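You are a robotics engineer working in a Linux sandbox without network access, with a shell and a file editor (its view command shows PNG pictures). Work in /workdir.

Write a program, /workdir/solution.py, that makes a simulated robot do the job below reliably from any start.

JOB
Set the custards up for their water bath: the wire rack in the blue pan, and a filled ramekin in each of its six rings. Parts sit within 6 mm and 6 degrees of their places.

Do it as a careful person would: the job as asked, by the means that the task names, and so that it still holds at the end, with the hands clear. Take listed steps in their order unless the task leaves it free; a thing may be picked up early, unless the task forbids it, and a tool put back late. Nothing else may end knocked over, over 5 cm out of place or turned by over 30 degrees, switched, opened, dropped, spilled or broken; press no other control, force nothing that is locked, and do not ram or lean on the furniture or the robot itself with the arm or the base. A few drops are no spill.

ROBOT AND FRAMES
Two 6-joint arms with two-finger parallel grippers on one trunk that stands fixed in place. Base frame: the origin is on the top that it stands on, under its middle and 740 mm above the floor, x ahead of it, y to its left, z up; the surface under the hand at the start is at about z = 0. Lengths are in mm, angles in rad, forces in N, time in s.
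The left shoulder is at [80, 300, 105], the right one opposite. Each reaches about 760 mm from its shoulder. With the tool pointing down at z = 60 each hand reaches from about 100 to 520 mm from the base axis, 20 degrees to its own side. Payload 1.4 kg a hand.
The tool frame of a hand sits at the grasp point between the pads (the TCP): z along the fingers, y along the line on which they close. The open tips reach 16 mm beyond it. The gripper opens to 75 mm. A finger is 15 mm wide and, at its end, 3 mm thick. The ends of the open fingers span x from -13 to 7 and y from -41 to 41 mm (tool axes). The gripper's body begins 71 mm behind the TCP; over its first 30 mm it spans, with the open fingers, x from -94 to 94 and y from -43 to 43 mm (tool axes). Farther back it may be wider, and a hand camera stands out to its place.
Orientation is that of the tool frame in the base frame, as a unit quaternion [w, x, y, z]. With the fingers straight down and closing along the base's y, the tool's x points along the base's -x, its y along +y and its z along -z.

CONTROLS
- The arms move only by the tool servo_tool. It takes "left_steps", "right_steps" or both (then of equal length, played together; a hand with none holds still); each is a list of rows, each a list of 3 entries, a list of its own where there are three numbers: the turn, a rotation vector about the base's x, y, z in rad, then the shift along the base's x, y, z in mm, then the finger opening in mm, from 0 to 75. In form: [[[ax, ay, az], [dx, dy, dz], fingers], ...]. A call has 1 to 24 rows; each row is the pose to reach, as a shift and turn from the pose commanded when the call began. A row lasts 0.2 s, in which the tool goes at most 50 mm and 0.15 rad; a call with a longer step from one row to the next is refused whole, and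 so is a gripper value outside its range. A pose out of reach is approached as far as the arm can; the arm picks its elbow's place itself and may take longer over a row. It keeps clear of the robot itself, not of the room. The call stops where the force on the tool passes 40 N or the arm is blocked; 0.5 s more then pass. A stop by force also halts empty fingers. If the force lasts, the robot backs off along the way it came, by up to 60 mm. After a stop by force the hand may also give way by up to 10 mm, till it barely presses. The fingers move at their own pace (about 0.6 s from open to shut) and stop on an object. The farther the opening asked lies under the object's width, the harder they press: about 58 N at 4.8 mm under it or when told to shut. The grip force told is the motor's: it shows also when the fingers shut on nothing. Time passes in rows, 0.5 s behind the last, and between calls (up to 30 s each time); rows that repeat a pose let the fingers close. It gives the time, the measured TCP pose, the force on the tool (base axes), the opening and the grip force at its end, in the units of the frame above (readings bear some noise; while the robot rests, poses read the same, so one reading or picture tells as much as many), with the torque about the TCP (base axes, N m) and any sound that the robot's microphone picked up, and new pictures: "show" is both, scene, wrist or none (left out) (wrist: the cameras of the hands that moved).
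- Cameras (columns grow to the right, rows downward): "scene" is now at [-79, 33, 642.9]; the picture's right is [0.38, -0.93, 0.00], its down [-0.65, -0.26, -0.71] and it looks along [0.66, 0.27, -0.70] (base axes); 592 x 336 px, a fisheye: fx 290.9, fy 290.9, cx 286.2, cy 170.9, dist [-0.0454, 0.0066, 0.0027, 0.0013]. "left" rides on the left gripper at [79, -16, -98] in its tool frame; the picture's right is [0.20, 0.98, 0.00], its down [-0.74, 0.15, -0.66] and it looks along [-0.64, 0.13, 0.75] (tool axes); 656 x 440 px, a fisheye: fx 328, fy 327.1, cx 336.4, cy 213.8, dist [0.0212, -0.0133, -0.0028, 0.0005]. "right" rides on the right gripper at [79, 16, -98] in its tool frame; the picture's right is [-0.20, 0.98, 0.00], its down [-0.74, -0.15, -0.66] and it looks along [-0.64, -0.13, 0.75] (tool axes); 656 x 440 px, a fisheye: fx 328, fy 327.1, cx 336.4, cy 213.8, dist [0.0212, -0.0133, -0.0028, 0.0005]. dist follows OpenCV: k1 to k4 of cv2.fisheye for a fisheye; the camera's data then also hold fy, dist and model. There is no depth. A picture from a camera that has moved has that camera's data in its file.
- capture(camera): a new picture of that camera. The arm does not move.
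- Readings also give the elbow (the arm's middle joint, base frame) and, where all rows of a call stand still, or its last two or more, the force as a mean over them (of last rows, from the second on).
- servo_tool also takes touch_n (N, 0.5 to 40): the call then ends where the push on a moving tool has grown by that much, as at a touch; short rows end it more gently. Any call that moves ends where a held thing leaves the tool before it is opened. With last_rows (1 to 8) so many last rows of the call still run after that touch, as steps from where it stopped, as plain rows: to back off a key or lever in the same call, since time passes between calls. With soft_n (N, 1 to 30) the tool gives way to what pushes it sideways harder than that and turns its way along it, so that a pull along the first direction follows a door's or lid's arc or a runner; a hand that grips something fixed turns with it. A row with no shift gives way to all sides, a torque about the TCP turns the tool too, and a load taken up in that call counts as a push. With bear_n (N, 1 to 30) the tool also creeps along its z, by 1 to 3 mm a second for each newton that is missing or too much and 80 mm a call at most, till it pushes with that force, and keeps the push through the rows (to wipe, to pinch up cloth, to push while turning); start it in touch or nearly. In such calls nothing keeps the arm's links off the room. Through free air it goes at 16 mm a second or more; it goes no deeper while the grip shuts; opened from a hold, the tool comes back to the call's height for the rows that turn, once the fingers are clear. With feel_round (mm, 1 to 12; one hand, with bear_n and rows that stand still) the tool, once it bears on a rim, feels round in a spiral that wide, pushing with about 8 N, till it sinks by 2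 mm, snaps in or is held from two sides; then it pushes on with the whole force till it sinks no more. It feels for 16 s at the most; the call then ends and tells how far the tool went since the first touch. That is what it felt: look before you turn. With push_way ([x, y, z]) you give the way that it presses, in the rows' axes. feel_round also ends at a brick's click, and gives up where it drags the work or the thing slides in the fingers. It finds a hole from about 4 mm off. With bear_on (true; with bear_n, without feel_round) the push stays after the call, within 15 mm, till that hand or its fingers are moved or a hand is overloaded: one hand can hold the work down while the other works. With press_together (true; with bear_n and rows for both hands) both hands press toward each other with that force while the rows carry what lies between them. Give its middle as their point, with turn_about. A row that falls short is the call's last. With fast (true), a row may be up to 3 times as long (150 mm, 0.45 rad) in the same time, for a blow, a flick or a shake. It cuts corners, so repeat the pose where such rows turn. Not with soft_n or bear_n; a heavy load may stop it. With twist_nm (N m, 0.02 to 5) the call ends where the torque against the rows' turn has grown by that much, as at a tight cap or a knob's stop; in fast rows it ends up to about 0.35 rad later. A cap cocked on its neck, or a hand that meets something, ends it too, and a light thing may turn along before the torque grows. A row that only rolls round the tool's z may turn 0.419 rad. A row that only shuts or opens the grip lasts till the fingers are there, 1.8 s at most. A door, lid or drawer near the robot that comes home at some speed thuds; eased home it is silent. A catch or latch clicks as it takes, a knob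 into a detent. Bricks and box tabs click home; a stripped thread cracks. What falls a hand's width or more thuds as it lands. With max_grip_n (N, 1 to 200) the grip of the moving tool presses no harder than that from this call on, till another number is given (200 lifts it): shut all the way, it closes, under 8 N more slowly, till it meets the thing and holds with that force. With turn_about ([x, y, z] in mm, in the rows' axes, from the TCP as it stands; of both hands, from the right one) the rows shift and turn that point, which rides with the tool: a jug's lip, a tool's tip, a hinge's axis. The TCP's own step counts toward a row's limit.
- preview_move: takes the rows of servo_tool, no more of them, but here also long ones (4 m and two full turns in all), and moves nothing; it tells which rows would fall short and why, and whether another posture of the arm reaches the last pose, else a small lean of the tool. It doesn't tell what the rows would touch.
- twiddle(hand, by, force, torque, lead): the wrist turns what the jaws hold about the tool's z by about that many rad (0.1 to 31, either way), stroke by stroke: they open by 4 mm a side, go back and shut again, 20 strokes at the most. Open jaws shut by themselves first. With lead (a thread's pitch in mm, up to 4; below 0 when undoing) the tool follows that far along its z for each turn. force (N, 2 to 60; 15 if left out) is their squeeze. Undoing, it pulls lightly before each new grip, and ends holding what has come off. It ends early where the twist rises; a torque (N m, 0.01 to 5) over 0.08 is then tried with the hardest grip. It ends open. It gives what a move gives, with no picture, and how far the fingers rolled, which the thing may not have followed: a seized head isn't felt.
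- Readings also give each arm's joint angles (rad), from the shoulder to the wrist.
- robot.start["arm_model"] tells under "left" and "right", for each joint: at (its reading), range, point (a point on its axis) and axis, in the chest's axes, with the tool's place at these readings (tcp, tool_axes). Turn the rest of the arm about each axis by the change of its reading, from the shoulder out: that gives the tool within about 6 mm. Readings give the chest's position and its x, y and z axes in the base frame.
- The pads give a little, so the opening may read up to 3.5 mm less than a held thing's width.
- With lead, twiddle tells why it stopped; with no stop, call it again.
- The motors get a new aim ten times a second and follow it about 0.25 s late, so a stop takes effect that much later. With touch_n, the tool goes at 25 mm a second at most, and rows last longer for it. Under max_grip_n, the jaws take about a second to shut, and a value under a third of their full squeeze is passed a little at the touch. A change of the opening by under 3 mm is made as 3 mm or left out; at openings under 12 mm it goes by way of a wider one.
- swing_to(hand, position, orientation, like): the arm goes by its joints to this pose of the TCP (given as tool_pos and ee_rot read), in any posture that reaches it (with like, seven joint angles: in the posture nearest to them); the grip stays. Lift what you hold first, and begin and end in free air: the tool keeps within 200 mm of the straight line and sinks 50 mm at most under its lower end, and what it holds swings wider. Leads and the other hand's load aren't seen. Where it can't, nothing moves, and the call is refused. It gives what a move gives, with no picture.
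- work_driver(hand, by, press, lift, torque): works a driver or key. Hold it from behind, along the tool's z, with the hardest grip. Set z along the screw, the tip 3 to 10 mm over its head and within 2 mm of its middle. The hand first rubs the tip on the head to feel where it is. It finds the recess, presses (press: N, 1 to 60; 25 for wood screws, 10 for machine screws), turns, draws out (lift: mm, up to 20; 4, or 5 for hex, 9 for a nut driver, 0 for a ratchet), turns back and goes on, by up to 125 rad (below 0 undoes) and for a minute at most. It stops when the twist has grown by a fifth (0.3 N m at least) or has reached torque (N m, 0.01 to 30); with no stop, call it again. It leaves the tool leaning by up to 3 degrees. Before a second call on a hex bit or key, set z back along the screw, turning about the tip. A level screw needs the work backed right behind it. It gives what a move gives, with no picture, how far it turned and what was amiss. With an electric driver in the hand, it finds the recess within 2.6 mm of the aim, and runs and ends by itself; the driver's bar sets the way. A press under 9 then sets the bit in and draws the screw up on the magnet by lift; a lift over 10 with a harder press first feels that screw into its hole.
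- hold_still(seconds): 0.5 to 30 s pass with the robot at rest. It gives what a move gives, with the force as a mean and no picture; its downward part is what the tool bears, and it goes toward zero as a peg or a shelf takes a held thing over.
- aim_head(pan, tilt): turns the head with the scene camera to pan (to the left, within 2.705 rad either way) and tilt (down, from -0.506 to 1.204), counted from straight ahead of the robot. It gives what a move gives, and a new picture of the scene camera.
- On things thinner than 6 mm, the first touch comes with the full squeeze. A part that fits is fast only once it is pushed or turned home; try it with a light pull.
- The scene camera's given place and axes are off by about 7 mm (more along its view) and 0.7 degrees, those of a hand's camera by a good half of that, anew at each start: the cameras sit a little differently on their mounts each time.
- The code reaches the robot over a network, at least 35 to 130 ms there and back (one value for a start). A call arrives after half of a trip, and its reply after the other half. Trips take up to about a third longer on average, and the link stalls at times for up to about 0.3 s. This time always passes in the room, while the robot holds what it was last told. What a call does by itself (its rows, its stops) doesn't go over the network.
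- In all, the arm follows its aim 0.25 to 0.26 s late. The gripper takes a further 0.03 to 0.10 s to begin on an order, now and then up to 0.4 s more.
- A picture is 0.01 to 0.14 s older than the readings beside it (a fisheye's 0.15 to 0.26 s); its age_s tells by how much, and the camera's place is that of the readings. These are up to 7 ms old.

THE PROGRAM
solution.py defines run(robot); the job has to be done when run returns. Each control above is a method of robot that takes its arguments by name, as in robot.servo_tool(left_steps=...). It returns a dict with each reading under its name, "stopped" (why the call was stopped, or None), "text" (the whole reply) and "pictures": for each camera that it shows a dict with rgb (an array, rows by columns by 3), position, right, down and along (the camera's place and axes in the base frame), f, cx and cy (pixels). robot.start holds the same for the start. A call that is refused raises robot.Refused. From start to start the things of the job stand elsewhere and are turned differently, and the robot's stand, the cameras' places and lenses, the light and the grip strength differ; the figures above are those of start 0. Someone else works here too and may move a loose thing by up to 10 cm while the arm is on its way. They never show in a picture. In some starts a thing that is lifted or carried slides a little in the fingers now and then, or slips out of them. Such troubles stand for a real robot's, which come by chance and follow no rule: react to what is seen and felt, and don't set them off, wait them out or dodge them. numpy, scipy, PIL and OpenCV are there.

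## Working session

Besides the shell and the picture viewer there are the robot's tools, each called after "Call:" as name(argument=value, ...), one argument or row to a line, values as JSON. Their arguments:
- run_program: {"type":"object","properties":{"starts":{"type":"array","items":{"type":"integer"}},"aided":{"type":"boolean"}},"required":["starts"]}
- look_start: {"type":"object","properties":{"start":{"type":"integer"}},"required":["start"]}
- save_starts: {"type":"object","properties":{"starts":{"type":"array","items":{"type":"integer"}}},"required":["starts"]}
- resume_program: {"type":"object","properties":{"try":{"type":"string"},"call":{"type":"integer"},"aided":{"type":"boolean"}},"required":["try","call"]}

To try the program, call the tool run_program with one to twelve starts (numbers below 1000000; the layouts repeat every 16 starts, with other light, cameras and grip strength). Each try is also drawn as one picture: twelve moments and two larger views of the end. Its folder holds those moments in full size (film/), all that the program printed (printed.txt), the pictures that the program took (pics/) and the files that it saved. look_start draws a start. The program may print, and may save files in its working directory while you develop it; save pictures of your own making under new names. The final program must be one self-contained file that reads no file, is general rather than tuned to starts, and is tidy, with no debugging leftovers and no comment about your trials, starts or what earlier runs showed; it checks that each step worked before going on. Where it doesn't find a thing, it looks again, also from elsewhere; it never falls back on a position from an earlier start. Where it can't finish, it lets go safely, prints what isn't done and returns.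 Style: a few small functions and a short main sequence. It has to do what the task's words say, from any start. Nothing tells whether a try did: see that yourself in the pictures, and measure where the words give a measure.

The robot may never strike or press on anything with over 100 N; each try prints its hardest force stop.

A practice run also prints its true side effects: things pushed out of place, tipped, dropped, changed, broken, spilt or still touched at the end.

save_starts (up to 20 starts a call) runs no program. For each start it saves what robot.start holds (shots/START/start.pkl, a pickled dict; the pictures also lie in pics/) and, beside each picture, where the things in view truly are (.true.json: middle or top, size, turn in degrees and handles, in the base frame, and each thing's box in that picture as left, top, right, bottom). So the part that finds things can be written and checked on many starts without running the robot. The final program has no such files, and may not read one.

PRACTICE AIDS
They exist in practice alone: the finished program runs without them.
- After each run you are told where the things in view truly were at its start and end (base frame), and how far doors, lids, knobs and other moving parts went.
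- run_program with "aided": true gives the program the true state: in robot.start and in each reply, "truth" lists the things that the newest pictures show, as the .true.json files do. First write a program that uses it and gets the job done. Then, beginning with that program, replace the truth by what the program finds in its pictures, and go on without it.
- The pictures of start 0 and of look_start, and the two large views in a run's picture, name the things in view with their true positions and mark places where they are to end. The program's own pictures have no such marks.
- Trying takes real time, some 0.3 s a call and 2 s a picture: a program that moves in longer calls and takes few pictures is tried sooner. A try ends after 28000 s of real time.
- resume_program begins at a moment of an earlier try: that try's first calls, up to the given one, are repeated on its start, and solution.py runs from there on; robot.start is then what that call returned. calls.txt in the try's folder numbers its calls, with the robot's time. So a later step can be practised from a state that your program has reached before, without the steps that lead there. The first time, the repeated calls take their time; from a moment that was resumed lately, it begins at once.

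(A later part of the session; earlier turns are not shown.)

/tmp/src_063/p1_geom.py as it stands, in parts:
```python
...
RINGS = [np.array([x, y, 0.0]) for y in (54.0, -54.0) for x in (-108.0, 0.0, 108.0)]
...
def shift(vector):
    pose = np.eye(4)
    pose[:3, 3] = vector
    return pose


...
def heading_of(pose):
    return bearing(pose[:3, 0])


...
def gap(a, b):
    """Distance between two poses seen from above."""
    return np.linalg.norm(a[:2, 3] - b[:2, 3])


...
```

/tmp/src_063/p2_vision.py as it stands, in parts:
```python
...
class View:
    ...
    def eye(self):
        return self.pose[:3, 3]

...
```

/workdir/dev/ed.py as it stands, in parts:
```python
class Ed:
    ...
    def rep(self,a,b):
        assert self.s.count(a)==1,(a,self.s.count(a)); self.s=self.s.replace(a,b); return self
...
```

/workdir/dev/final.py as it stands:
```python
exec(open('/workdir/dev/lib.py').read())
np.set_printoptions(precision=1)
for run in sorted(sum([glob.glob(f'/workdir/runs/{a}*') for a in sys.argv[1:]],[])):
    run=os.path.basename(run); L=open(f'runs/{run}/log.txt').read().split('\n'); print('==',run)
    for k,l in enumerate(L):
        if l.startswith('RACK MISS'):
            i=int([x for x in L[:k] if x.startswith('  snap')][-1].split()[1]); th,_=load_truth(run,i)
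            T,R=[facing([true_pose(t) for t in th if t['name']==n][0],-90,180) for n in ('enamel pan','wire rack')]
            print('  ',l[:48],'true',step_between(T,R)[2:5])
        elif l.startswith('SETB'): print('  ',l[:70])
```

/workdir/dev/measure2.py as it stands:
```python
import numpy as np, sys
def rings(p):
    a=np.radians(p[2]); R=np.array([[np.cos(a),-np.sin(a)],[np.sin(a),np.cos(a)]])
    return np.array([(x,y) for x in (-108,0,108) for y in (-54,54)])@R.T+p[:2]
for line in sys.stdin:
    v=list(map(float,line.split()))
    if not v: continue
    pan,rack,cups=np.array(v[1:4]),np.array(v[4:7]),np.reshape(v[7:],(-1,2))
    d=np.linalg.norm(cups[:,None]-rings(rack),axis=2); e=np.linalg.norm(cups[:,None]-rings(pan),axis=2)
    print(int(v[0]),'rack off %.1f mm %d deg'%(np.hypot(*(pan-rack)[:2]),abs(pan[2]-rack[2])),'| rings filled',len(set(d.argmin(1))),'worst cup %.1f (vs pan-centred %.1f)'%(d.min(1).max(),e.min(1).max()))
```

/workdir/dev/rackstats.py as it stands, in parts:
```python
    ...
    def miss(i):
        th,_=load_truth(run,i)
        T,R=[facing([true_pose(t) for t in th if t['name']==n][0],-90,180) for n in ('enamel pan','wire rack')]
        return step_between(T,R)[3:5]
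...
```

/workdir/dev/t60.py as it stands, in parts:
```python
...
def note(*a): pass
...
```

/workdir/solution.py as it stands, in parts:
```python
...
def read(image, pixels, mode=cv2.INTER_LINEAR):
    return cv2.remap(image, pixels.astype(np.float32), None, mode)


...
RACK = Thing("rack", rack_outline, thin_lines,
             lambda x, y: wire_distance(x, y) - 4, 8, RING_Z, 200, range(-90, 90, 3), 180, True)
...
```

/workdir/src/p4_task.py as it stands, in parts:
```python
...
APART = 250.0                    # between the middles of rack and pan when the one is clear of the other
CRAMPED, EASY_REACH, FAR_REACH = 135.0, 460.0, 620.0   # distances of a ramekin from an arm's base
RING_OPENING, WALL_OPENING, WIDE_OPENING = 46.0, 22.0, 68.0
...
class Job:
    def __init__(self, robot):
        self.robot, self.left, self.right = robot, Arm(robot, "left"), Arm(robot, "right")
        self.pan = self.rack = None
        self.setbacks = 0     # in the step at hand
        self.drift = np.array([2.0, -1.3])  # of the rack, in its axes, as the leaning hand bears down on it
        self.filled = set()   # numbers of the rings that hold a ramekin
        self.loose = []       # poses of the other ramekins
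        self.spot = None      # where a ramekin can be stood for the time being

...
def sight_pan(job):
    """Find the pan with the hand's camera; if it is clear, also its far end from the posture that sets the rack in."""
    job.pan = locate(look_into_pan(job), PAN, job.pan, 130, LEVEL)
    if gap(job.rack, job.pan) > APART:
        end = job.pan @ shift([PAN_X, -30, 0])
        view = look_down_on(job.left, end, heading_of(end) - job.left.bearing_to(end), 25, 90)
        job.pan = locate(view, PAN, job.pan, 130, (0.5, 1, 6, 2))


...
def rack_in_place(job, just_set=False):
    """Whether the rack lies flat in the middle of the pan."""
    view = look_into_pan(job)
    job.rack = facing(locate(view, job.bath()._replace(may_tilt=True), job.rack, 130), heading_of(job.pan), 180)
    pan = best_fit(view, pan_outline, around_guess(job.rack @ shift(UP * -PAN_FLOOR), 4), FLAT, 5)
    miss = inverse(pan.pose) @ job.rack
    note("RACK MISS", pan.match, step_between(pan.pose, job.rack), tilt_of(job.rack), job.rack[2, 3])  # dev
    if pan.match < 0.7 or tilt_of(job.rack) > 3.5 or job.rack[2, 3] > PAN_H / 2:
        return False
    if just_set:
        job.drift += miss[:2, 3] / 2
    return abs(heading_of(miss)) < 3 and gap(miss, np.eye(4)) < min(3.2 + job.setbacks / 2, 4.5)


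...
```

View /workdir/runs/063_start30009/film.png

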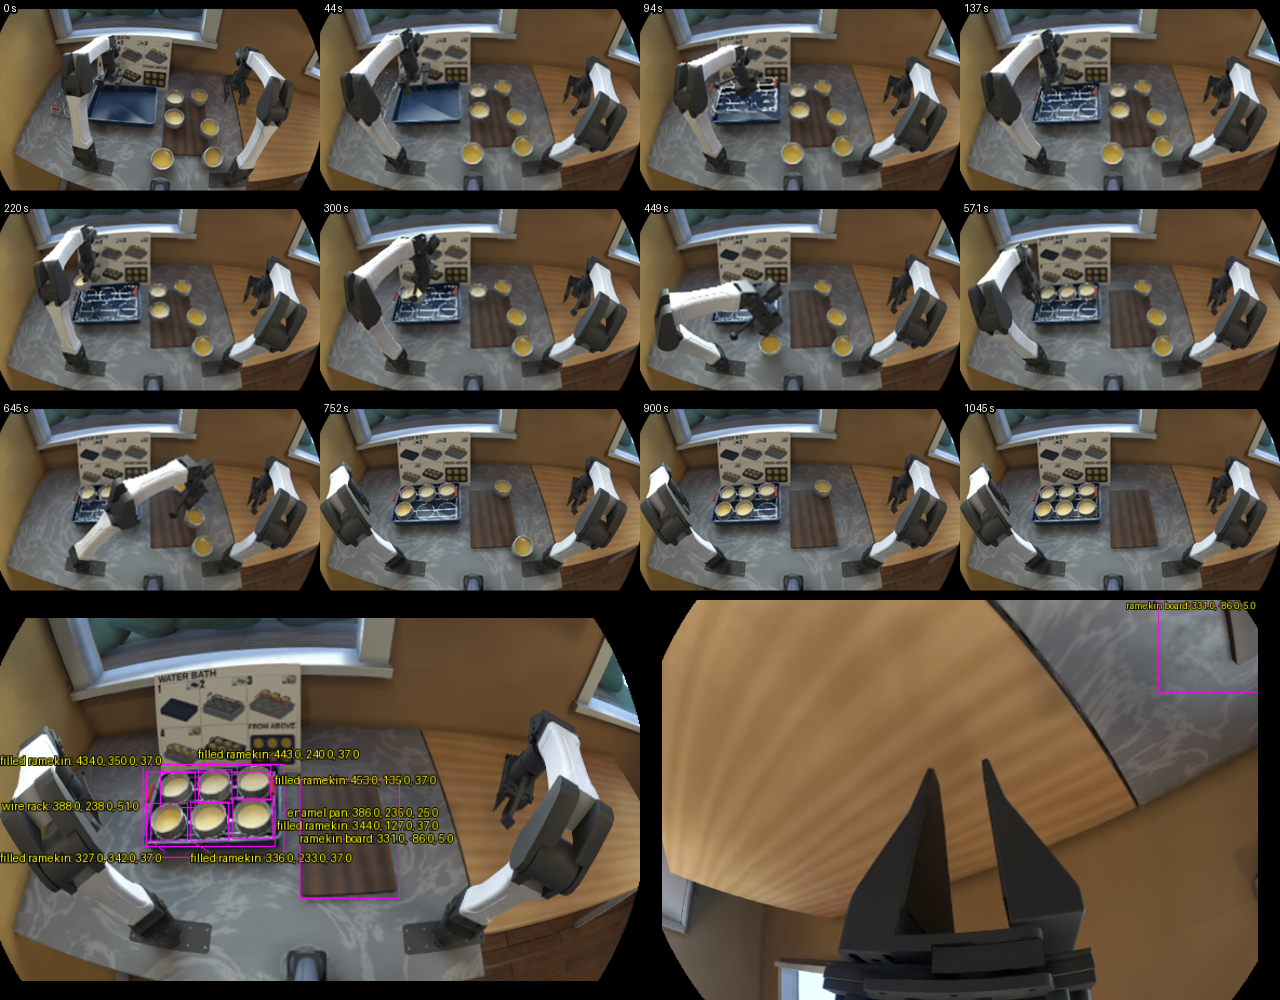

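```bash
cd /workdir; python3 dev/measure.py; python3 dev/measure2.py <<'EOF'
20000 384 266 -91 384 265 -91 436 156 332 374 328 158 440 372 438 263 329 266
20001 376 221 -89 374 223 -89 319 330 429 116 321 113 426 331 428 223 319 222
20002 369 240 -88 370 240 -89 424 133 314 346 316 239 422 349 424 241 318 130
20003 312 228 -89 314 229 -89 371 121 258 336 264 119 367 338 367 229 260 227
20004 315 228 -91 315 229 -91 262 339 368 121 259 122 369 337 369 230 261 231
20005 391 242 -89 393 241 -89 450 135 340 239 343 132 446 350 447 242 338 349
20006 306 264 -89 305 266 -89 362 158 251 265 253 157 356 376 359 266 248 374
20007 329 200 -87 329 200 -87 387 95 275 198 280 90 377 311 382 203 270 307
20008 372 227 -89 372 226 -89 427 117 319 225 320 117 425 335 427 227 317 333
20009 387 235 -85 389 235 -86 330 339 336 230 438 347 452 130 444 239
20010 373 244 -95 373 243 -94 419 132 327 355 311 139 434 347 427 240 319 246
20011 338 166 -88 337 164 -88 391 165 280 270 286 55 388 273 395 59 283 163
EOF
python3 dev/final.py 04 05 06 2>/dev/null | grep -v SETB | awk '/==/{r=$2} /RACK MISS/{print r, $0}' | cut -c1-110 | tail -70; cat dev/drift.py
```

```text
1000 rack off 1.0 mm 0 deg | rings filled 6 worst cup 2.0 (vs pan-centred 3.0)
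1001 rack off 2.0 mm 1 deg | rings filled 6 worst cup 2.4 (vs pan-centred 5.6)
1002 rack off 1.4 mm 0 deg | rings filled 6 worst cup 2.1 (vs pan-centred 2.8)
1003 rack off 2.2 mm 0 deg | rings filled 6 worst cup 2.2 (vs pan-centred 4.0)
1004 rack off 1.4 mm 0 deg | rings filled 6 worst cup 3.6 (vs pan-centred 3.6)
1005 rack off 1.4 mm 0 deg | rings filled 6 worst cup 2.2 (vs pan-centred 2.2)
1006 rack off 1.4 mm 0 deg | rings filled 6 worst cup 1.5 (vs pan-centred 2.9)
1007 rack off 2.2 mm 0 deg | rings filled 6 worst cup 2.2 (vs pan-centred 3.1)
1008 rack off 1.4 mm 0 deg | rings filled 6 worst cup 1.9 (vs pan-centred 3.0)
1009 rack off 2.2 mm 1 deg | rings filled 6 worst cup 2.0 (vs pan-centred 4.9)
1010 rack off 1.0 mm 1 deg | rings filled 6 worst cup 1.5 (vs pan-centred 2.1)
1011 rack off 1.4 mm 0 deg | rings filled 6 worst cup 2.3 (vs pan-centred 3.1)
20000 rack off 1.0 mm 0 deg | rings filled 6 worst cup 1.1 (vs pan-centred 2.1)
20001 rack off 2.8 mm 0 deg | rings filled 6 worst cup 1.4 (vs pan-centred 3.6)
20002 rack off 1.0 mm 1 deg | rings filled 6 worst cup 1.9 (vs pan-centred 2.9)
20003 rack off 2.2 mm 0 deg | rings filled 6 worst cup 2.4 (vs pan-centred 4.1)
20004 rack off 1.0 mm 0 deg | rings filled 6 worst cup 2.1 (vs pan-centred 2.9)
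20005 rack off 2.2 mm 0 deg | rings filled 6 worst cup 2.1 (vs pan-centred 4.2)
20006 rack off 2.2 mm 0 deg | rings filled 6 worst cup 1.5 (vs pan-centred 3.7)
20007 rack off 0.0 mm 0 deg | rings filled 6 worst cup 2.1 (vs pan-centred 2.1)
20008 rack off 1.0 mm 0 deg | rings filled 6 worst cup 2.1 (vs pan-centred 3.1)
20009 rack off 2.0 mm 1 deg | rings filled 5 worst cup 2.7 (vs pan-centred 6.6)
20010 rack off 1.0 mm 1 deg | rings filled 6 worst cup 0.8 (vs pan-centred 2.7)
20011 rack off 2.2 mm 0 deg | rings filled 6 worst cup 1.1 (vs pan-centred 3.0)
043_start120    RACK MISS 1.0 [-0.  -0.   0.  -0.4 -0.3  3.2] 0. true [-0. -1.  0.]
043_start121    RACK MISS 1.0 [ 0.  -0.  -0.   1.   0.4  3.2] 0. true [1. 0. 0.]
043_start122    RACK MISS 0.99 [-0.  -0.  -0.   1.3 -2.   3.2] 0 true [ 0.  0. -2.]
043_start123    RACK MISS 0.99 [0.  0.  0.4 1.6 0.1 3.2] 1.03 1. true [ 0.  0. -1.]
043_start124    RACK MISS 0.99 [-0.  -0.  -0.1  1.1  0.8  3.2] 0 true [-1.  0.  1.]
043_start125    RACK MISS 0.99 [ 0.  -0.  -0.2 -2.6 -2.3  3.2] 0 true [ 0. -2. -2.]
043_start125    RACK MISS 0.99 [ 0.  -0.  -0.2 -2.4 -2.3  3.2] 0 true [ 0. -2. -2.]
043_start126    RACK MISS 1.0 [-0.  -0.  -0.1  1.5 -0.9  3.2] 0. true [-0.  1. -1.]
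043_start127    RACK MISS 0.99 [-0.  -0.   0.2  1.1 -0.7  3.2] 0 true [-0.  0. -1.]
043_start128    RACK MISS 1.0 [0.  0.  0.4 0.2 1.1 3.2] 0.72 2.7 true [1. 1. 1.]
043_start129    RACK MISS 0.98 [-0.  -0.   0.6  0.1 -0.2  3.2] 0 true [-0. -1. -1.]
043_start130    RACK MISS 0.99 [-0.  -0.   0.1  1.1  0.8  3.2] 0 true [0. 0. 1.]
043_start131    RACK MISS 1.0 [-0.  -0.  -0.1  2.5 -0.2  3.2] 0. true [-0.  2.  0.]
054_start132    RACK MISS 0.99 [-0.  -0.   0.1  1.5  0.1  3.2] 0 true [0. 1. 0.]
054_start133    RACK MISS 0.98 [-0.  -0.   0.4  1.5 -1.2  3.3] 0 true [-0.  1. -1.]
054_start134    RACK MISS 1.0 [ 0.  -0.   0.3 -1.8 -0.9  3.2] 1. true [ 0. -1. -1.]
054_start135    RACK MISS 1.0 [-0.  -0.  -0.2  2.4  0.1  3.3] 0. true [0. 2. 0.]
054_start136    RACK MISS 0.92 [-0.  -0.   0.5  0.9  0.2  3.3] 0 true [-0.  0.  0.]
054_start137    RACK MISS 1.0 [-0.  -0.  -0.1  1.4  0.7  3.2] 0. true [-0.  1.  1.]
054_start138    RACK MISS 0.99 [-0.   0.  -0.2  0.6 -0.5  3.2] 0 true [ 0.  0. -1.]
054_start139    RACK MISS 0.99 [ 0.   0.   0.   0.3 -0.6  3.2] 1 true [ 0. -1. -1.]
054_start140    RACK MISS 1.0 [-0.  -0.  -0.   2.   1.2  3.2] 0. true [-1.  1.  1.]
054_start141    RACK MISS 1.0 [ 0.  -0.  -0.1 -1.  -1.1  3.2] 0. true [ 0. -1. -1.]
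054_start142    RACK MISS 1.0 [-0.  -0.   0.1  1.6 -1.5  3.2] 0. true [-0.  1. -2.]
054_start143    RACK MISS 1.0 [-0.  -0.   0.3 -0.1 -2.6  3.2] 0. true [-0. -1. -3.]
exec(open('/workdir/dev/lib.py').read())
np.set_printoptions(precision=0)
for run in sorted(sum([glob.glob(f'/workdir/runs/{a}*') for a in sys.argv[1:]],[])):
    run=os.path.basename(run); out=[]; last=None
    for i in range(n_views(run)):
        th,_=load_truth(run,i)
        try: T,R=[facing([true_pose(t) for t in th if t['name']==n][0],-90,180) for n in ('enamel pan','wire rack')]
        except (IndexError,TypeError): continue
        m=step_between(T,R)[2:]
        if gap(T,R)<20 and m[3]<6:
            now=np.r_[m[:3],T[:2,3]]
            if last is None or np.abs(now-last).max()>1.5: out.append(f'{i}:{m[:3]}'+(f' pan{T[:2,3]}' if last is not None and np.abs(now-last)[3:].max()>1.5 else '')); last=now
    print(run[4:],*out)
```

```bash
cd /workdir; python3 - <<'EOF'
import glob,re,numpy as np,os
rows=[]
for run in sorted(glob.glob('runs/0[3-6]*')):
    if not os.path.exists(run+'/log.txt'): continue
    src=open(run+'/solution.py').read()
    m=re.search(r'self.drift = np.array\((.*?)\)',src)
    if not m or 'dropped on purpose' in src and '"rack", ' in src.split('_SALT, _N')[-1]: continue
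    L=open(run+'/log.txt').read().split('\n'); lean=None; n=0
    for l in L:
        if l.startswith('PICK RACK'):
            lean=float(l.split()[3]); pos=re.search(r'\[(.*?)\]',l)[1].split(); n+=1
        elif l.startswith('HOVER'): pan=re.search(r'\[(.*?)\]',l)[1].split()
        elif l.startswith('RACK MISS') and lean is not None:
            v=np.array(re.search(r'\[(.*?)\]',l)[1].split(),float)
            rows.append((lean,int(run.split('start')[1])%16,run[5:],m[1],n,pan[:2],pan[5],v[2:5])); lean=None
for r in sorted(rows,key=lambda r:r[:3]): print(*r)
EOF
```

```text
8.0 0 031_start48 [1.5, 0.0] 1 ['395.1', '216.6'] -92.2 [-0.2 -1.7 -0.2]
8.0 0 043_start128 [2.0, -1.3] 1 ['396.9', '216.8'] -91.8 [0.4 0.2 1.1]
8.0 1 031_start49 [1.5, 0.0] 1 ['376.1', '220.4'] -89.1 [ 0.8 -1.3  0.4]
8.0 1 035_start113 [2.0, -1.3] 1 ['376.7', '221.8'] -89.7 [-0.   0.7 -0.6]
8.0 1 043_start129 [2.0, -1.3] 1 ['375.', '220.9'] -88.6 [ 0.6  0.1 -0.2]
8.0 1 062_start161 [2.0, -1.3] 1 ['367.5', '271.1'] -89.8 [0.1 0.2 0.7]
8.0 2 031_start50 [1.5, 0.0] 1 ['368.9', '240.'] -89.2 [-0.  -1.8 -2.1]
8.0 2 035_start114 [2.0, -1.3] 1 ['370.2', '240.'] -89.4 [-0.1  0.3  0.7]
8.0 2 043_start130 [2.0, -1.3] 1 ['371.6', '239.7'] -89.6 [0.1 1.1 0.8]
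8.0 2 061_start146 [2.0, -1.3] 1 ['372.2', '239.2'] -88.8 [ 0.3  4.1 -0.2]
8.0 2 061_start146 [2.0, -1.3] 2 ['371.7', '240.2'] -88.8 [0.4 0.6 1.3]
8.0 2 062_start162 [2.0, -1.3] 1 ['370.', '240.7'] -89.1 [-0.1  0.1  0.9]
8.0 3 031_start51 [1.5, 0.0] 1 ['370.2', '215.7'] -89.2 [ 0.2  0.9 -1.4]
8.0 3 035_start115 [2.0, -1.3] 1 ['371.7', '215.'] -89.7 [ 0.1  5.1 -1.8]
8.0 3 035_start115 [2.0, -1.3] 2 ['372.2', '218.5'] -89.6 [0.2 2.7 2.9]
8.0 3 037_start115 [2.0, -1.3] 1 ['328.8', '201.4'] -87.6 [0.3 4.3 3.2]
8.0 3 037_start115 [2.0, -1.3] 2 ['328.8', '201.4'] -87.6 [0.3 4.3 3.2]
8.0 3 037_start115 [2.0, -1.3] 3 ['328.8', '201.4'] -87.6 [0.3 4.3 3.1]
8.0 3 037_start115 [2.0, -1.3] 4 ['328.8', '201.4'] -87.6 [0.3 4.5 3.1]
8.0 3 037_start115 [2.0, -1.3] 5 ['328.8', '201.4'] -87.6 [0.3 4.5 3. ]
8.0 3 037_start115 [2.0, -1.3] 6 ['328.8', '201.4'] -87.6 [0.2 4.6 3. ]
8.0 3 043_start131 [2.0, -1.3] 1 ['370.9', '215.4'] -89.2 [-0.1  2.5 -0.2]
8.0 4 030_start36 [1.5, 0.0] 1 ['391.5', '221.8'] -90.2 [ 0.3  4.9 -2.3]
8.0 4 030_start36 [1.5, 0.0] 2 ['391.5', '225.1'] -89.8 [0.7 1.7 3.2]
8.0 4 031_start52 [1.5, 0.0] 1 ['389.6', '222.2'] -90.3 [ 0.4 -0.1 -0.8]
8.0 4 035_start116 [2.0, -1.3] 1 ['390.', '221.2'] -90.5 [ 0.7  1.8 -2.5]
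8.0 4 054_start132 [2.0, -1.3] 2 ['390.', '223.2'] -90.8 [0.1 1.5 0.1]
8.0 4 061_start148 [2.0, -1.3] 1 ['388.9', '223.1'] -89.9 [ 0.4 -0.2 -0.8]
8.0 4 062_start164 [2.0, -1.3] 1 ['390.7', '222.3'] -90.2 [ 0.6  2.5 -0.9]
8.0 5 031_start53 [1.5, 0.0] 1 ['391.1', '241.6'] -88.9 [-0.  -1.3 -1.2]
8.0 5 035_start117 [2.0, -1.3] 1 ['390.4', '241.7'] -88.6 [ 0.6  0.6 -0.1]
8.0 5 038_start117 [2.0, -1.3] 1 ['328.8', '201.4'] -87.6 [0.3 3.6 2.2]
8.0 5 038_start117 [2.0, -1.3] 2 ['328.8', '201.4'] -87.6 [0.3 3.8 2.2]
8.0 5 054_start133 [2.0, -1.3] 1 ['391.4', '241.4'] -89.2 [ 0.4  1.5 -1.2]
8.0 5 061_start149 [2.0, -1.3] 1 ['391.3', '243.2'] -89.6 [-0.2 -0.6  1.5]
8.0 6 031_start54 [1.5, 0.0] 1 ['390.7', '216.5'] -88.5 [ 0.5 -0.9 -1.8]
8.0 6 035_start118 [2.0, -1.3] 1 ['391.', '217.6'] -88.6 [ 0.5 -1.4 -0.5]
8.0 6 054_start134 [2.0, -1.3] 1 ['389.9', '216.9'] -89.3 [ 0.3 -1.8 -0.9]
8.0 7 035_start119 [2.0, -1.3] 1 ['328.8', '201.4'] -87.6 [0.1 2.1 0.3]
8.0 7 054_start135 [2.0, -1.3] 1 ['329.8', '200.6'] -87.7 [-0.2  2.4  0.1]
8.0 8 030_start40 [1.5, 0.0] 1 ['372.5', '226.5'] -88.5 [ 0.3 -0.4 -1.3]
8.0 8 043_start120 [2.0, -1.3] 1 ['372.2', '225.9'] -88.1 [ 0.  -0.4 -0.3]
8.0 8 054_start136 [2.0, -1.3] 1 ['374.3', '224.9'] -88.9 [0.5 0.9 0.2]
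8.0 8 061_start152 [2.0, -1.3] 1 ['373.5', '226.'] -88.1 [ 0.3  1.1 -0.6]
8.0 8 062_start168 [2.0, -1.3] 1 ['373.8', '225.9'] -88.9 [-0.   1.1 -0.7]
8.0 9 030_start41 [1.5, 0.0] 1 ['385.9', '234.2'] -84.5 [-0.4  0.9 -0.7]
8.0 9 031_start41 [1.5, 0.0] 1 ['385.2', '234.4'] -84.4 [-0.3  0.  -0.8]
8.0 9 043_start121 [2.0, -1.3] 1 ['386.5', '232.5'] -85. [-0.   1.   0.4]
8.0 9 054_start137 [2.0, -1.3] 2 ['386.3', '234.7'] -84.2 [-0.1  1.4  0.7]
8.0 9 061_start153 [2.0, -1.3] 1 ['388.2', '234.6'] -85.2 [0.2 2.6 2.1]
8.0 9 062_start169 [2.0, -1.3] 1 ['387.4', '232.7'] -83.8 [0.6 4.4 0.1]
8.0 9 062_start169 [2.0, -1.3] 2 ['387.1', '235.9'] -83.8 [0.8 2.7 3.9]
8.0 9 062_start169 [2.0, -1.3] 3 ['387.4', '235.9'] -83.9 [0.8 0.6 1.8]
8.0 10 043_start122 [2.0, -1.3] 1 ['373.7', '241.'] -95.7 [-0.   1.3 -2. ]
8.0 10 054_start138 [2.0, -1.3] 1 ['374.1', '241.7'] -95.6 [-0.2  0.6 -0.5]
8.0 11 043_start123 [2.0, -1.3] 1 ['335.9', '165.7'] -89.1 [0.4 1.6 0.1]
8.0 11 054_start139 [2.0, -1.3] 1 ['335.2', '165.1'] -89.3 [ 0.   0.3 -0.6]
8.0 12 030_start44 [1.5, 0.0] 1 ['373.5', '211.5'] -89.6 [ 0.6 -0.8  1. ]
8.0 12 054_start140 [2.0, -1.3] 1 ['374.', '209.6'] -90.5 [-0.   2.   1.2]
8.0 12 061_start156 [2.0, -1.3] 1 ['317.2', '224.1'] -89.8 [ 1.  -0.9  1.1]
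8.0 13 030_start45 [1.5, 0.0] 3 ['367.8', '230.5'] -90.8 [ 0.  -3.8 -0.2]
8.0 13 043_start125 [2.0, -1.3] 1 ['369.', '228.6'] -90.9 [-0.2 -2.6 -2.3]
8.0 13 054_start141 [2.0, -1.3] 1 ['368.6', '229.1'] -90.6 [-0.1 -1.  -1.1]
8.0 14 030_start46 [1.5, 0.0] 1 ['377.3', '243.4'] -88.2 [0.5 1.5 0.6]
8.0 14 054_start142 [2.0, -1.3] 1 ['377.6', '241.'] -88.8 [ 0.1  1.6 -1.5]
8.0 15 030_start47 [1.5, 0.0] 1 ['377.7', '243.4'] -93.2 [ 0.8 -1.3 -3.1]
8.0 15 043_start127 [2.0, -1.3] 1 ['376.8', '245.1'] -93.7 [ 0.2  1.1 -0.7]
8.0 15 054_start143 [2.0, -1.3] 1 ['377.5', '244.'] -94. [ 0.3 -0.1 -2.6]
12.0 12 043_start124 [2.0, -1.3] 2 ['373.1', '209.1'] -89.7 [-0.1  1.1  0.8]
12.0 14 043_start126 [2.0, -1.3] 2 ['376.8', '242.2'] -88.9 [-0.1  1.5 -0.9]
16.0 12 062_start172 [2.0, -1.3] 2 ['373.4', '208.8'] -90.7 [-0.   0.3  1.1]
21.0 0 035_start112 [2.0, -1.3] 2 ['396.2', '216.8'] -92.2 [ 0.2 -0.4  0.9]
```

```bash
cd /workdir; for r in 062_start169 061_start146; do echo == $r; awk '/HOVER/{f=1} f{print} /FILL/{exit}' runs/$r/log.txt | grep -v "snap\|cup?\|CREPT\|search" | cut -c1-150 | head -64; done; cat dev/onlyrack.py
```

```text
== 062_start169
HOVER pan 1.0 69 [387.4 232.7  -1.    0.2   0.5 -83.8] [ 0.3 -0.1  0.9  1.7  0.2  2. ]
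    . l t 101.2 n 6 at [387.8 234.6  31.6] miss [ 0.1 -0.1 -0.2 -0.7 -0.3  1.1] F [1.5, -0.9, -2.8] w 26.6  
    . l t 102.7 n 4 at [388.7 234.7  21.7] miss [ 0.2 -0.1 -0.   0.2 -0.3  0.1] F [-4.6, 1.2, -5.5] w 26.6  
    . l t 104.1 n 4 at [388.4 235.1  12. ] miss [-0.1 -0.2  0.  -0.2  0.3  0.3] F [0.3, 0.4, -3.4] w 26.6  
    . l t 105.5 n 4 at [387.9 234.8   6.8] miss [ 0.   0.2 -0.1 -0.5 -0.1  0.5] F [0.3, -0.8, -3.6] w 26.6  
    . l t 106.9 n 4 at [389.7 235.    3.4] miss [-0.  -0.1  0.   1.2  0.2  1.6] F [-0.1, -0.7, -1.8] w 26.6  
    . l t 108.3 n 4 at [389.2 235.2   1.8] miss [ 0.2 -0.2 -0.   0.6  0.4  3.5] F [2.7, -0.7, 0.9] w 26.6  
    . l t 109.7 n 4 at [389.6 235.2   1.7] miss [ 0.1 -0.6 -0.   0.8  0.3  5.1] F [2.6, -0.6, 3.7] w 26.6  
    . l t 111.3 n 4 at [388.7 241.4  20.8] miss [-0.3 -0.2  0.1  0.5 -0.1 -3.1] F [-1.1, -0.3, 0.0] w 45.6  
    . l t 113.1 n 6 at [389.3 240.6  46.3] miss [ 0.   0.1 -0.1  0.7 -0.9 -4.6] F [0.7, 0.0, -1.2] w 45.6  
    . l t 115.3 n 8 at [389.7 240.5 177.4] miss [-0.1 -0.6 -0.   0.4 -0.1  2.7] F [-3.2, 1.0, -2.0] w 45.6  
    . l t 118.9 n 15 at [330.7 226.7 175.5] miss [-0.2  0.4 -0.1 -0.3 -0.7  0.4] F [1.9, -0.4, 1.1] w 45.6  
rack 0.87 411 [391.  234.1   1.7   0.1   0.1 -84. ] d [-0.2  0.7 -0.1  1.5 -1.1  0. ]
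RACK MISS 0.9 [ 0.  -0.   0.6  4.4  0.1  3.3] 0.16 1.72
SETBACK 120.0 the rack does not sit in the middle of the pan
    . l t 123.6 n 11 at [244.8 484.5 175.4] miss [-0.1 -0.3  0.4  1.   0.7  0.4] F [1.9, 0.8, 1.6] w 45.6  
head pan 1.0 206 [396.7 235.4  -2.    0.3   0.2 -85. ]
    . l t 128.9 n 11 at [361.2 239.9 174.6] miss [-0.  -0.4  0.4 -0.4 -0.1 -0.2] F [-2.3, 1.2, -2.0] w 45.6  
find rack 0.85 383 [391.  233.1   1.5   0.3   0.1 -84.2]
    . l t 136.9 n 6 at [343.2 230.8 174.3] miss [ 0.1  0.4 -0.4  1.4  0.2 -1. ] F [1.7, 0.5, 0.7] w 45.6  
rack 0.88 405 [390.6 232.7   1.5   0.2   0.1 -84.2] d [-0.1 -0.   0.  -0.4 -0.4 -0. ]
RACK MISS 0.91 [ 0.  -0.   0.5  4.2 -0.1  3.3] 0.29 1.5
    . l t 140.3 n 4 at [341.8 230.9 174.9] miss [ 0.   0.2 -0.2 -0.1  0.3 -0.2] F [2.4, -0.1, 1.1] w 45.6  
pan 0.9 113 [386.6 233.8  -1.1   0.3   0.8 -84.9] d [ -0.8   0.3   0.1 -10.1  -1.6  -1.1]
    . l t 143.4 n 6 at [360.2 238.4 175.4] miss [ 0.1 -0.4  0.3 -1.1 -0.4  0.6] F [-2.1, 0.1, -1.6] w 45.6  
rack 0.86 388 [390.9 233.6   1.7   0.1   0.2 -84.1] d [-0.1 -0.1  0.1  0.3  0.8  0.2]
PICK RACK 80.0 8 [390.9 233.6   1.7   0.1   0.2 -84.1]
    . l t 146.3 n 4 at [360.2 238.4 175.4] miss [-0.  0. -0.  0.  0.  0.] F [-2.1, -0.3, -2.4] w 45.6  
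    . l t 151.1 n 21 at [390.9 241.1  67.3] miss [0.1 0.1 0.4 0.5 0.6 2.8] F [1.0, 0.5, 1.3] w 45.6  
rack 0.88 226 [389.8 234.4   1.4   0.   -0.2 -84.3] d [ 0.4 -0.1 -0.2 -1.1  0.9 -0.2]
    . l t 154.5 n 7 at [389.1 241.3  27.6] miss [-0.2  0.2 -0.3 -0.   0.3 -0.7] F [6.1, -1.5, 1.4] w 45.6  
rack 0.82 194 [389.1 234.6   1.9   0.   -0.2 -84.3] d [ 0.  -0.  -0.  -0.7  0.2  0.5]
    . l t 157.2 n 4 at [387.7 241.4  22.7] miss [-0.1  0.1 -0.4 -0.8  0.1 -2.1] F [1.9, 0.4, 0.4] w 45.6  
    . l t 158.7 n 4 at [387.3 241.3  22.7] miss [-0.1  0.1  0.2 -0.9  0.  -1.5] F [0.8, 0.7, -0.4] w 45.6  
    . l t 160.1 n 4 at [388.2 241.3  24. ] miss [ 0.2 -0.1  0.1  0.1 -0.  -0.1] F [-0.5, 0.7, -0.9] w 45.6  
    . l t 161.6 n 4 at [388.1 241.   25.2] miss [-0.1  0.1 -0.  -0.1 -0.3  1.1] F [1.2, -0.1, 0.6] w 26.6  
    . l t 164.1 n 9 at [386.6 235.2  69.1] miss [  0.6   1.4   0.1  -1.8   0.3 -11.5] F [0.2, -0.6, -5.3] w 26.6  
rack 0.76 156 [387.2 234.1  69.7   1.2  -0.7 -84.2] d [ 0.1 -0.1  0.1  0.2 -0.4  0. ]
    . l t 168.2 n 4 at [384.5 236.3  80.2] miss [ 0.1  0.6  0.1 -0.4  0.7 -0. ] F [1.3, -0.7, -4.5] w 26.6  
rack 0.76 155 [384.5 236.6  80.6   0.6  -0.1 -84.8] d [-0.1 -0.   0.   0.   0.1  0.4]
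    . l t 172.7 n 5 at [385.3 235.8  65.7] miss [-0.2 -0.6  0.1 -0.1  0.2  4.6] F [0.9, -0.1, -2.2] w 26.6  
    . l t 174.1 n 4 at [385.6 235.1  63.1] miss [-0.2 -0.5 -0.1  0.2 -0.6  0.7] F [1.5, -0.9, -3.3] w 26.6  
    . l t 175.5 n 4 at [384.  235.5  60.6] miss [ 0.   0.3 -0.  -1.2 -0.  -1.4] F [-1.7, 0.1, -4.7] w 26.6  
rack 0.78 159 [383.9 235.6  60.    0.   -0.3 -84.8] d [ 0.4 -0.1  0.1 -0.   0.1 -0.5]
HOVER pan 1.0 67 [387.1 235.9  -0.8   0.2   0.5 -83.8] [ 0.3 -0.   1.   2.   0.2 -0.1]
    . l t 180.1 n 6 at [387.3 237.   33.7] miss [ 0.1 -0.2 -0.4  1.2 -1.1  3.1] F [1.3, -0.6, -2.8] w 26.6  
    . l t 181.4 n 4 at [385.  237.9  29.3] miss [-0.1  0.2  0.2 -1.3  0.4 -2.4] F [0.2, 0.0, -4.2] w 26.6  
    . l t 182.9 n 4 at [385.  237.9  29.3] miss [-0.1  0.1  0.  -0.6  0.  -1. ] F [-1.7, 0.2, -3.6] w 26.6  
    . l t 184.3 n 4 at [385.8 237.7  30.2] miss [-0.1 -0.   0.   0.1 -0.1  0. ] F [-0.6, -0.3, -4.9] w 26.6  
    . l t 185.7 n 4 at [386.5 237.9  22.6] miss [-0.1 -0.2  0.   0.4  0.1  2.5] F [0.2, 0.0, -3.6] w 26.6  
    . l t 187.1 n 4 at [385.6 238.1  13.4] miss [-0.2 -0.2  0.1 -0.4  0.3  0.9] F [-0.2, -0.3, -3.4] w 26.6  
    . l t 188.5 n 4 at [386.1 238.    6.5] miss [-0.1  0.1  0.   0.1  0.2 -0.6] F [0.0, 0.7, -3.1] w 26.6  
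    . l t 189.9 n 4 at [387.5 239.5   2.3] miss [ 0.5 -0.1  0.2  1.5  1.4  0.9] F [3.6, -0.8, -1.8] w 26.6  
    . l t 191.2 n 4 at [387.3 238.3   1.9] miss [ 0.5 -0.1  0.   1.1  0.1  4.6] F [4.3, 0.8, 2.0] w 26.6  
    . l t 192.7 n 4 at [387.6 238.2   1.4] miss [-0.1 -1.  -0.   1.1  0.3  4.9] F [2.2, -0.4, 2.9] w 26.6  
    . l t 194.2 n 4 at [387.5 244.7  23.8] miss [-0.1 -0.2 -0.   1.4 -0.3 -0.8] F [0.1, 0.4, 1.5] w 45.4  
    . l t 196.1 n 6 at [385.6 244.7  47.3] miss [-0.   0.5  0.1 -1.8  0.  -6.7] F [0.3, -0.2, -1.0] w 45.4  
    . l t 198.3 n 8 at [386.4 244.6 177.6] miss [-0.1 -0.6 -0.1  0.7 -0.1  2.8] F [-2.3, 0.6, -2.3] w 45.4  
    . l t 201.9 n 15 at [330.4 229.1 174. ] miss [-0.5 -0.2 -0.6 -0.  -1.7 -0.9] F [2.3, -0.4, 1.7] w 45.4  
rack 0.87 405 [389.  238.5   1.1   0.3   0.1 -83.7] d [-0.   1.2  0.2  1.4  0.3 -0.3]
RACK MISS 0.91 [ 0.  -0.   0.8  2.7  3.9  3.3] 0.29 1.08
SETBACK 203.0 the rack does not sit in the middle of the pan
    . l t 206.7 n 11 at [245.2 483.5 176.3] miss [ 0.  -0.1  0.2  1.5 -0.4  1.3] F [0.5, 1.9, 1.3] w 45.4  
head pan 1.0 205 [396.7 235.4  -1.8   0.5   0.1 -84.7]
== 061_start146
HOVER pan 0.86 63 [372.2 239.2  -0.2  -0.1  -0.1 -88.8] [ 0.4 -0.1  0.2  2.9  0.1  0.7]
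    . l t 93.7 n 6 at [372.5 240.1  33.9] miss [-0.1 -0.1 -0.1 -1.  -1.2  2.6] F [0.0, -0.7, -3.2] w 27.0  
    . l t 95.1 n 4 at [373.3 241.3  30.1] miss [ 0.3  0.3  0.   0.2  0.3 -1.9] F [-1.0, 0.1, -2.9] w 27.0  
    . l t 96.4 n 4 at [372.7 242.2  20.5] miss [ 0.2  0.  -0.  -0.8  0.8  0.4] F [0.0, -1.6, -2.9] w 27.0  
    . l t 97.8 n 4 at [373.8 240.6  10.9] miss [-0.2 -0.2  0.1  0.3 -0.5 -0.1] F [-0.7, -0.8, -2.8] w 27.0  
    . l t 99.2 n 4 at [373.5 241.1   6.9] miss [-0.1 -0.   0.   0.  -0.1  1.1] F [-0.4, -0.3, -3.4] w 27.0  
    . l t 100.5 n 4 at [375.2 240.7   2.7] miss [-0.2 -0.2  0.   1.6 -0.5  0.7] F [1.8, -1.6, -1.8] w 27.0  
    . l t 101.9 n 4 at [374.8 240.4   2.5] miss [-0.2 -0.2 -0.   1.3 -0.7  4.8] F [3.4, -0.3, 2.9] w 27.0  
    . l t 103.3 n 4 at [374.6 240.8   2.2] miss [-0.3 -0.6  0.   1.  -0.3  4.6] F [0.7, -0.7, 4.1] w 26.8  
    . l t 105.7 n 4 at [373.7 247.   23.3] miss [-0.1  0.  -0.1 -0.1 -0.5 -0. ] F [1.0, -1.0, 0.2] w 45.9  
    . l t 107.5 n 6 at [373.5 249.2  43.7] miss [ 0.8  0.3  0.  -0.3  2.2 -9.5] F [-0.6, -0.4, -1.0] w 45.9  
    . l t 109.7 n 8 at [374.6 250.1 176.2] miss [-0.1 -0.3  0.2  1.1  0.9  1.2] F [-1.6, 0.8, -2.0] w 45.9  
    . l t 113.4 n 16 at [315.2 235.9 177.2] miss [-0.1  0.2 -0.5  0.9 -2.4  2.1] F [1.0, -0.8, 0.5] w 45.9  
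rack 0.85 407 [370.  239.5   1.4   0.5   0.6 -88.8] d [-0.3  1.   0.1 -4.6 -1.3 -0.7]
RACK MISS 0.99 [-0.  -0.   0.3  4.1 -0.2  3.3] 0.75 1.44
SETBACK 114.5 the rack does not sit in the middle of the pan
    . l t 117.8 n 10 at [241.3 486.8 173.4] miss [ 0.2  0.4  0.4 -2.5  2.8 -1.6] F [1.5, 0.4, 0.3] w 45.9  
head pan 1.0 206 [356.8 251.9   0.5   1.5  -0.7 -88. ]
    . l t 122.8 n 11 at [341.7 246.  177.4] miss [-0.1 -0.4  0.2  1.2  0.8  2.4] F [-2.0, 0.8, -1.6] w 45.9  
find rack 0.85 390 [369.9 238.9   2.    0.4   0.5 -89. ]
    . l t 130.3 n 5 at [300.5 248.2 173.7] miss [-0.3  0.7 -0.4 -1.4 -1.9 -1.3] F [4.5, -1.3, 3.0] w 45.9  
rack 0.89 430 [370.5 239.7   1.5   0.5   0.5 -88.7] d [-0.   0.1  0.3  0.6  0.8 -0.4]
RACK MISS 1.0 [ 0.  -0.   0.4  3.8 -0.1  3.3] 0.75 1.52
    . l t 133.6 n 4 at [301.4 249.3 174. ] miss [ 0.   0.2 -0.  -0.5 -0.8 -1. ] F [0.5, -1.2, 1.0] w 45.9  
pan 0.99 106 [364.1 239.8  -1.2   0.2   0.5 -89. ] d [ -0.5   0.2  -0.9   7.3 -12.2  -1.2]
    . l t 136.4 n 5 at [341.9 247.8 177.5] miss [ 0.2 -1.1  0.7  0.9  2.4  2.6] F [-2.4, 1.2, -1.7] w 45.9  
rack 0.86 389 [370.5 239.    2.1   0.3   0.5 -89.1] d [-0.  -0.2 -0.4  0.  -0.7  0.6]
PICK RACK 80.0 8 [370.5 239.    2.1   0.3   0.5 -89.1]
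    . l t 139.3 n 4 at [342.3 247.7 178. ] miss [-0.  0. -0.  0.  0.  0.] F [-1.0, -0.3, -2.1] w 45.9  
    . l t 144.3 n 22 at [372.5 246.4  65.8] miss [ 0.5  0.2 -0.   1.7  0.1  0.9] F [1.0, -0.6, 1.5] w 45.9  
rack 0.88 233 [373.9 239.9   2.1  -0.2   0.3 -89. ] d [ 0.3 -0.6  0.1  3.3  1.  -0. ]
    . l t 147.6 n 7 at [373.6 245.7  29.4] miss [-0.1 -0.  -0.2 -0.  -1.2  0.5] F [0.8, -0.2, 1.6] w 45.9  
rack 0.85 203 [374.3 240.    2.1  -0.2   0.3 -89. ] d [-0.   0.   0.   0.5  0.1  0. ]
    . l t 150.2 n 4 at [374.2 246.8  24.7] miss [-0.1  0.1 -0.2  0.  -0.1 -0.2] F [-0.4, -0.3, 0.9] w 45.9  
    . l t 151.8 n 4 at [374.8 246.7  24.4] miss [-0.  -0.2 -0.   0.6 -0.2 -0.2] F [0.3, -1.4, 2.3] w 27.2  
    . l t 154.2 n 9 at [368.7 239.7  66.3] miss [  0.1   1.9  -0.1  -5.1  -0.3 -13.8] F [1.0, 0.1, -4.6] w 26.8  
rack 0.81 175 [369.7 239.4  65.    2.    1.6 -89. ] d [-1.8  0.1  0.   1.  -0.3 -1.4]
    . l t 156.9 n 4 at [368.6 240.   80.5] miss [-0.4  0.   0.2  0.7  0.1  0.4] F [0.7, 0.3, -4.6] w 26.8  
rack 0.75 163 [368.7 239.9  81.2  -0.3   0.8 -88.7] d [-0.4 -0.3  0.1  0.1 -0.1  0.7]
    . l t 161.3 n 5 at [366.6 239.3  65.7] miss [ 0.1 -0.4 -0.1 -1.4 -0.9  4.4] F [0.5, 0.7, -2.5] w 26.8  
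    . l t 162.7 n 4 at [366.7 240.1  62.3] miss [-0.   0.2  0.1 -0.8  0.3 -0.4] F [-1.7, 0.6, -4.8] w 26.8  
rack 0.75 162 [366.7 239.9  62.    0.4   0.1 -88.9] d [-0.1  0.3 -0.  -0.  -0.2 -0.3]
HOVER pan 0.89 63 [371.7 240.2  -1.    0.1  -0.1 -88.8] [ 0.6 -0.1  0.2  3.7  0.1 -0.4]
    . l t 167.3 n 7 at [372.4 241.2  33.5] miss [ 0.1 -0.2 -0.2  1.4 -1.1  3. ] F [-0.5, 0.5, -2.2] w 26.8  
    . l t 168.6 n 4 at [371.6 242.8  30.6] miss [ 0.1 -0.1 -0.1  0.2  0.8 -0.8] F [0.3, -0.5, -2.7] w 26.8  
    . l t 170.0 n 4 at [370.8 242.6  21.6] miss [ 0.1  0.   0.  -0.1  0.3  1. ] F [-0.1, 0.2, -2.9] w 26.8  
    . l t 171.4 n 4 at [370.3 243.   10.8] miss [ 0.1  0.1  0.1 -0.6  0.7 -0.7] F [4.4, -1.8, -1.7] w 26.8  
    . l t 172.7 n 4 at [370.7 242.6   5.1] miss [ 0.  -0.2  0.  -0.3  0.3 -0.5] F [-0.3, 0.9, -3.4] w 26.8  
    . l t 174.1 n 4 at [370.5 242.2   1.9] miss [-0.   0.   0.  -0.4 -0.   1.7] F [-5.5, 1.4, -4.4] w 26.8  
    . l t 175.5 n 4 at [371.5 242.    2.4] miss [-0.1 -0.2  0.   0.6 -0.3  5.6] F [1.2, -0.7, 2.0] w 26.8  
    . l t 176.8 n 4 at [371.3 242.    2.1] miss [-0.1 -0.3  0.   0.3 -0.2  4.6] F [3.3, -1.6, 5.7] w 26.8  
    . l t 179.2 n 4 at [369.9 247.5  25.5] miss [-0.1  0.1 -0.1 -0.7 -0.8 -0.1] F [0.7, 0.0, -0.4] w 45.7  
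    . l t 181.0 n 6 at [373.  248.   46.2] miss [ 0.  -0.3 -0.1  3.   0.6 -9.3] F [0.3, 0.3, -1.4] w 45.7  
    . l t 183.2 n 8 at [373.9 248.6 176.1] miss [ 0.1 -0.2  0.2  0.9  0.6  1.2] F [-1.0, 0.9, -2.7] w 45.7  
    . l t 187.0 n 16 at [314.6 237.6 175.5] miss [ 0.2 -0.  -0.6  1.6 -1.5  0.5] F [1.5, -0.4, -0.4] w 45.7  
rack 0.84 401 [366.9 241.5   1.5   0.4   0.5 -88.7] d [-0.4  0.8  0.1 -4.4 -0.5 -0.6]
RACK MISS 0.99 [-0.  -0.   0.4  0.6  1.3  3.3] 0.67 1.49
    . l t 190.7 n 7 at [327.2 272.1 152.2] miss [-0.1  0.2  0.1 -3.1  1.3  2.2] F [-1.2, -1.1, -0.3] w 45.7  
rack 0.88 351 [367.1 240.9   1.8   0.4   0.6 -88.6] d [-0. -0. -0.  0. -0. -0.]
learn left [ 0.  -0.7 -0.1  1.  -1.3  0.4  4.   4.2 -3.6] [367.8 241.4   2.2   0.3   0.4 -88.3]
    . l t 197.0 n 10 at [311.6 202.5 149.8] miss [ 0.1 -0.3  1.   1.5  1.6 -0.1] F [-2.4, 0.8, -0.4] w 45.7  
rack 0.89 428 [367.9 239.6   2.2   0.5   0.5 -88.7] d [ 0. -0.  0.  0. -0. -0.]
learn left [ 0.  -0.9 -0.2  1.2 -1.1  0.7  4.8  3.8 -4.6] [368.  240.5   2.5   0.4   0.4 -88.5]
    . l t 203.0 n 7 at [336.4 283.6 149. ] miss [ 0.4 -0.4 -0.6  2.3 -1.6 -1. ] F [-0.4, 0.7, 0.4] w 45.7  

def fill_ring(job, ring): pass
```

```bash
cd /workdir; cat > /tmp/e6.py <<'EOF'
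exec(open('/workdir/dev/ed.py').read())
with Ed('p4_task.py') as e:
    e.rep('''        self.drift = np.array([2.0, -1.3])  # of the rack, in its axes, as the leaning hand bears down on it
''','''        self.drift = np.array([0, -1.3])   # of the rack from its aim, in its axes, as it is set down
''')
    e.rep('''130, (0.5, 1, 6, 2))
''','''130, (0.5, 1, 6, 2)) @ shift([-END_BIAS, 0, 0])
''')
    e.rep('''CRAMPED, EASY''','''END_BIAS = 2.0                   # by which the pan seems farther off when it is seen by its far end
CRAMPED, EASY''')
    e.rep('''        job.drift += miss[:2, 3] / 2
    return abs(heading_of(miss)) < 3 and gap(miss, np.eye(4)) < min(3.2 + job.setbacks / 2, 4.5)
''','''        job.drift += miss[:2, 3] * [0.4, 0.75]
    worst = max(gap(miss @ shift(ring), shift(ring)) for ring in RINGS)
    note("WORST", worst)  # dev
    return worst < min(3.6 + 0.7 * (job.setbacks // 2), 5)
''')
EOF
python3 /tmp/e6.py
cat > dev/again.py <<'EOF'

def fill_ring(job, ring): pass
_plain_in_place, _CALLS = rack_in_place, [0]
def rack_in_place(job, just_set=False):
    good = _plain_in_place(job, just_set); _CALLS[0] += 1
    return good and _CALLS[0] > 2
EOF
python3 dev/build.py dev/again.py
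```

```text
1427 lines
```

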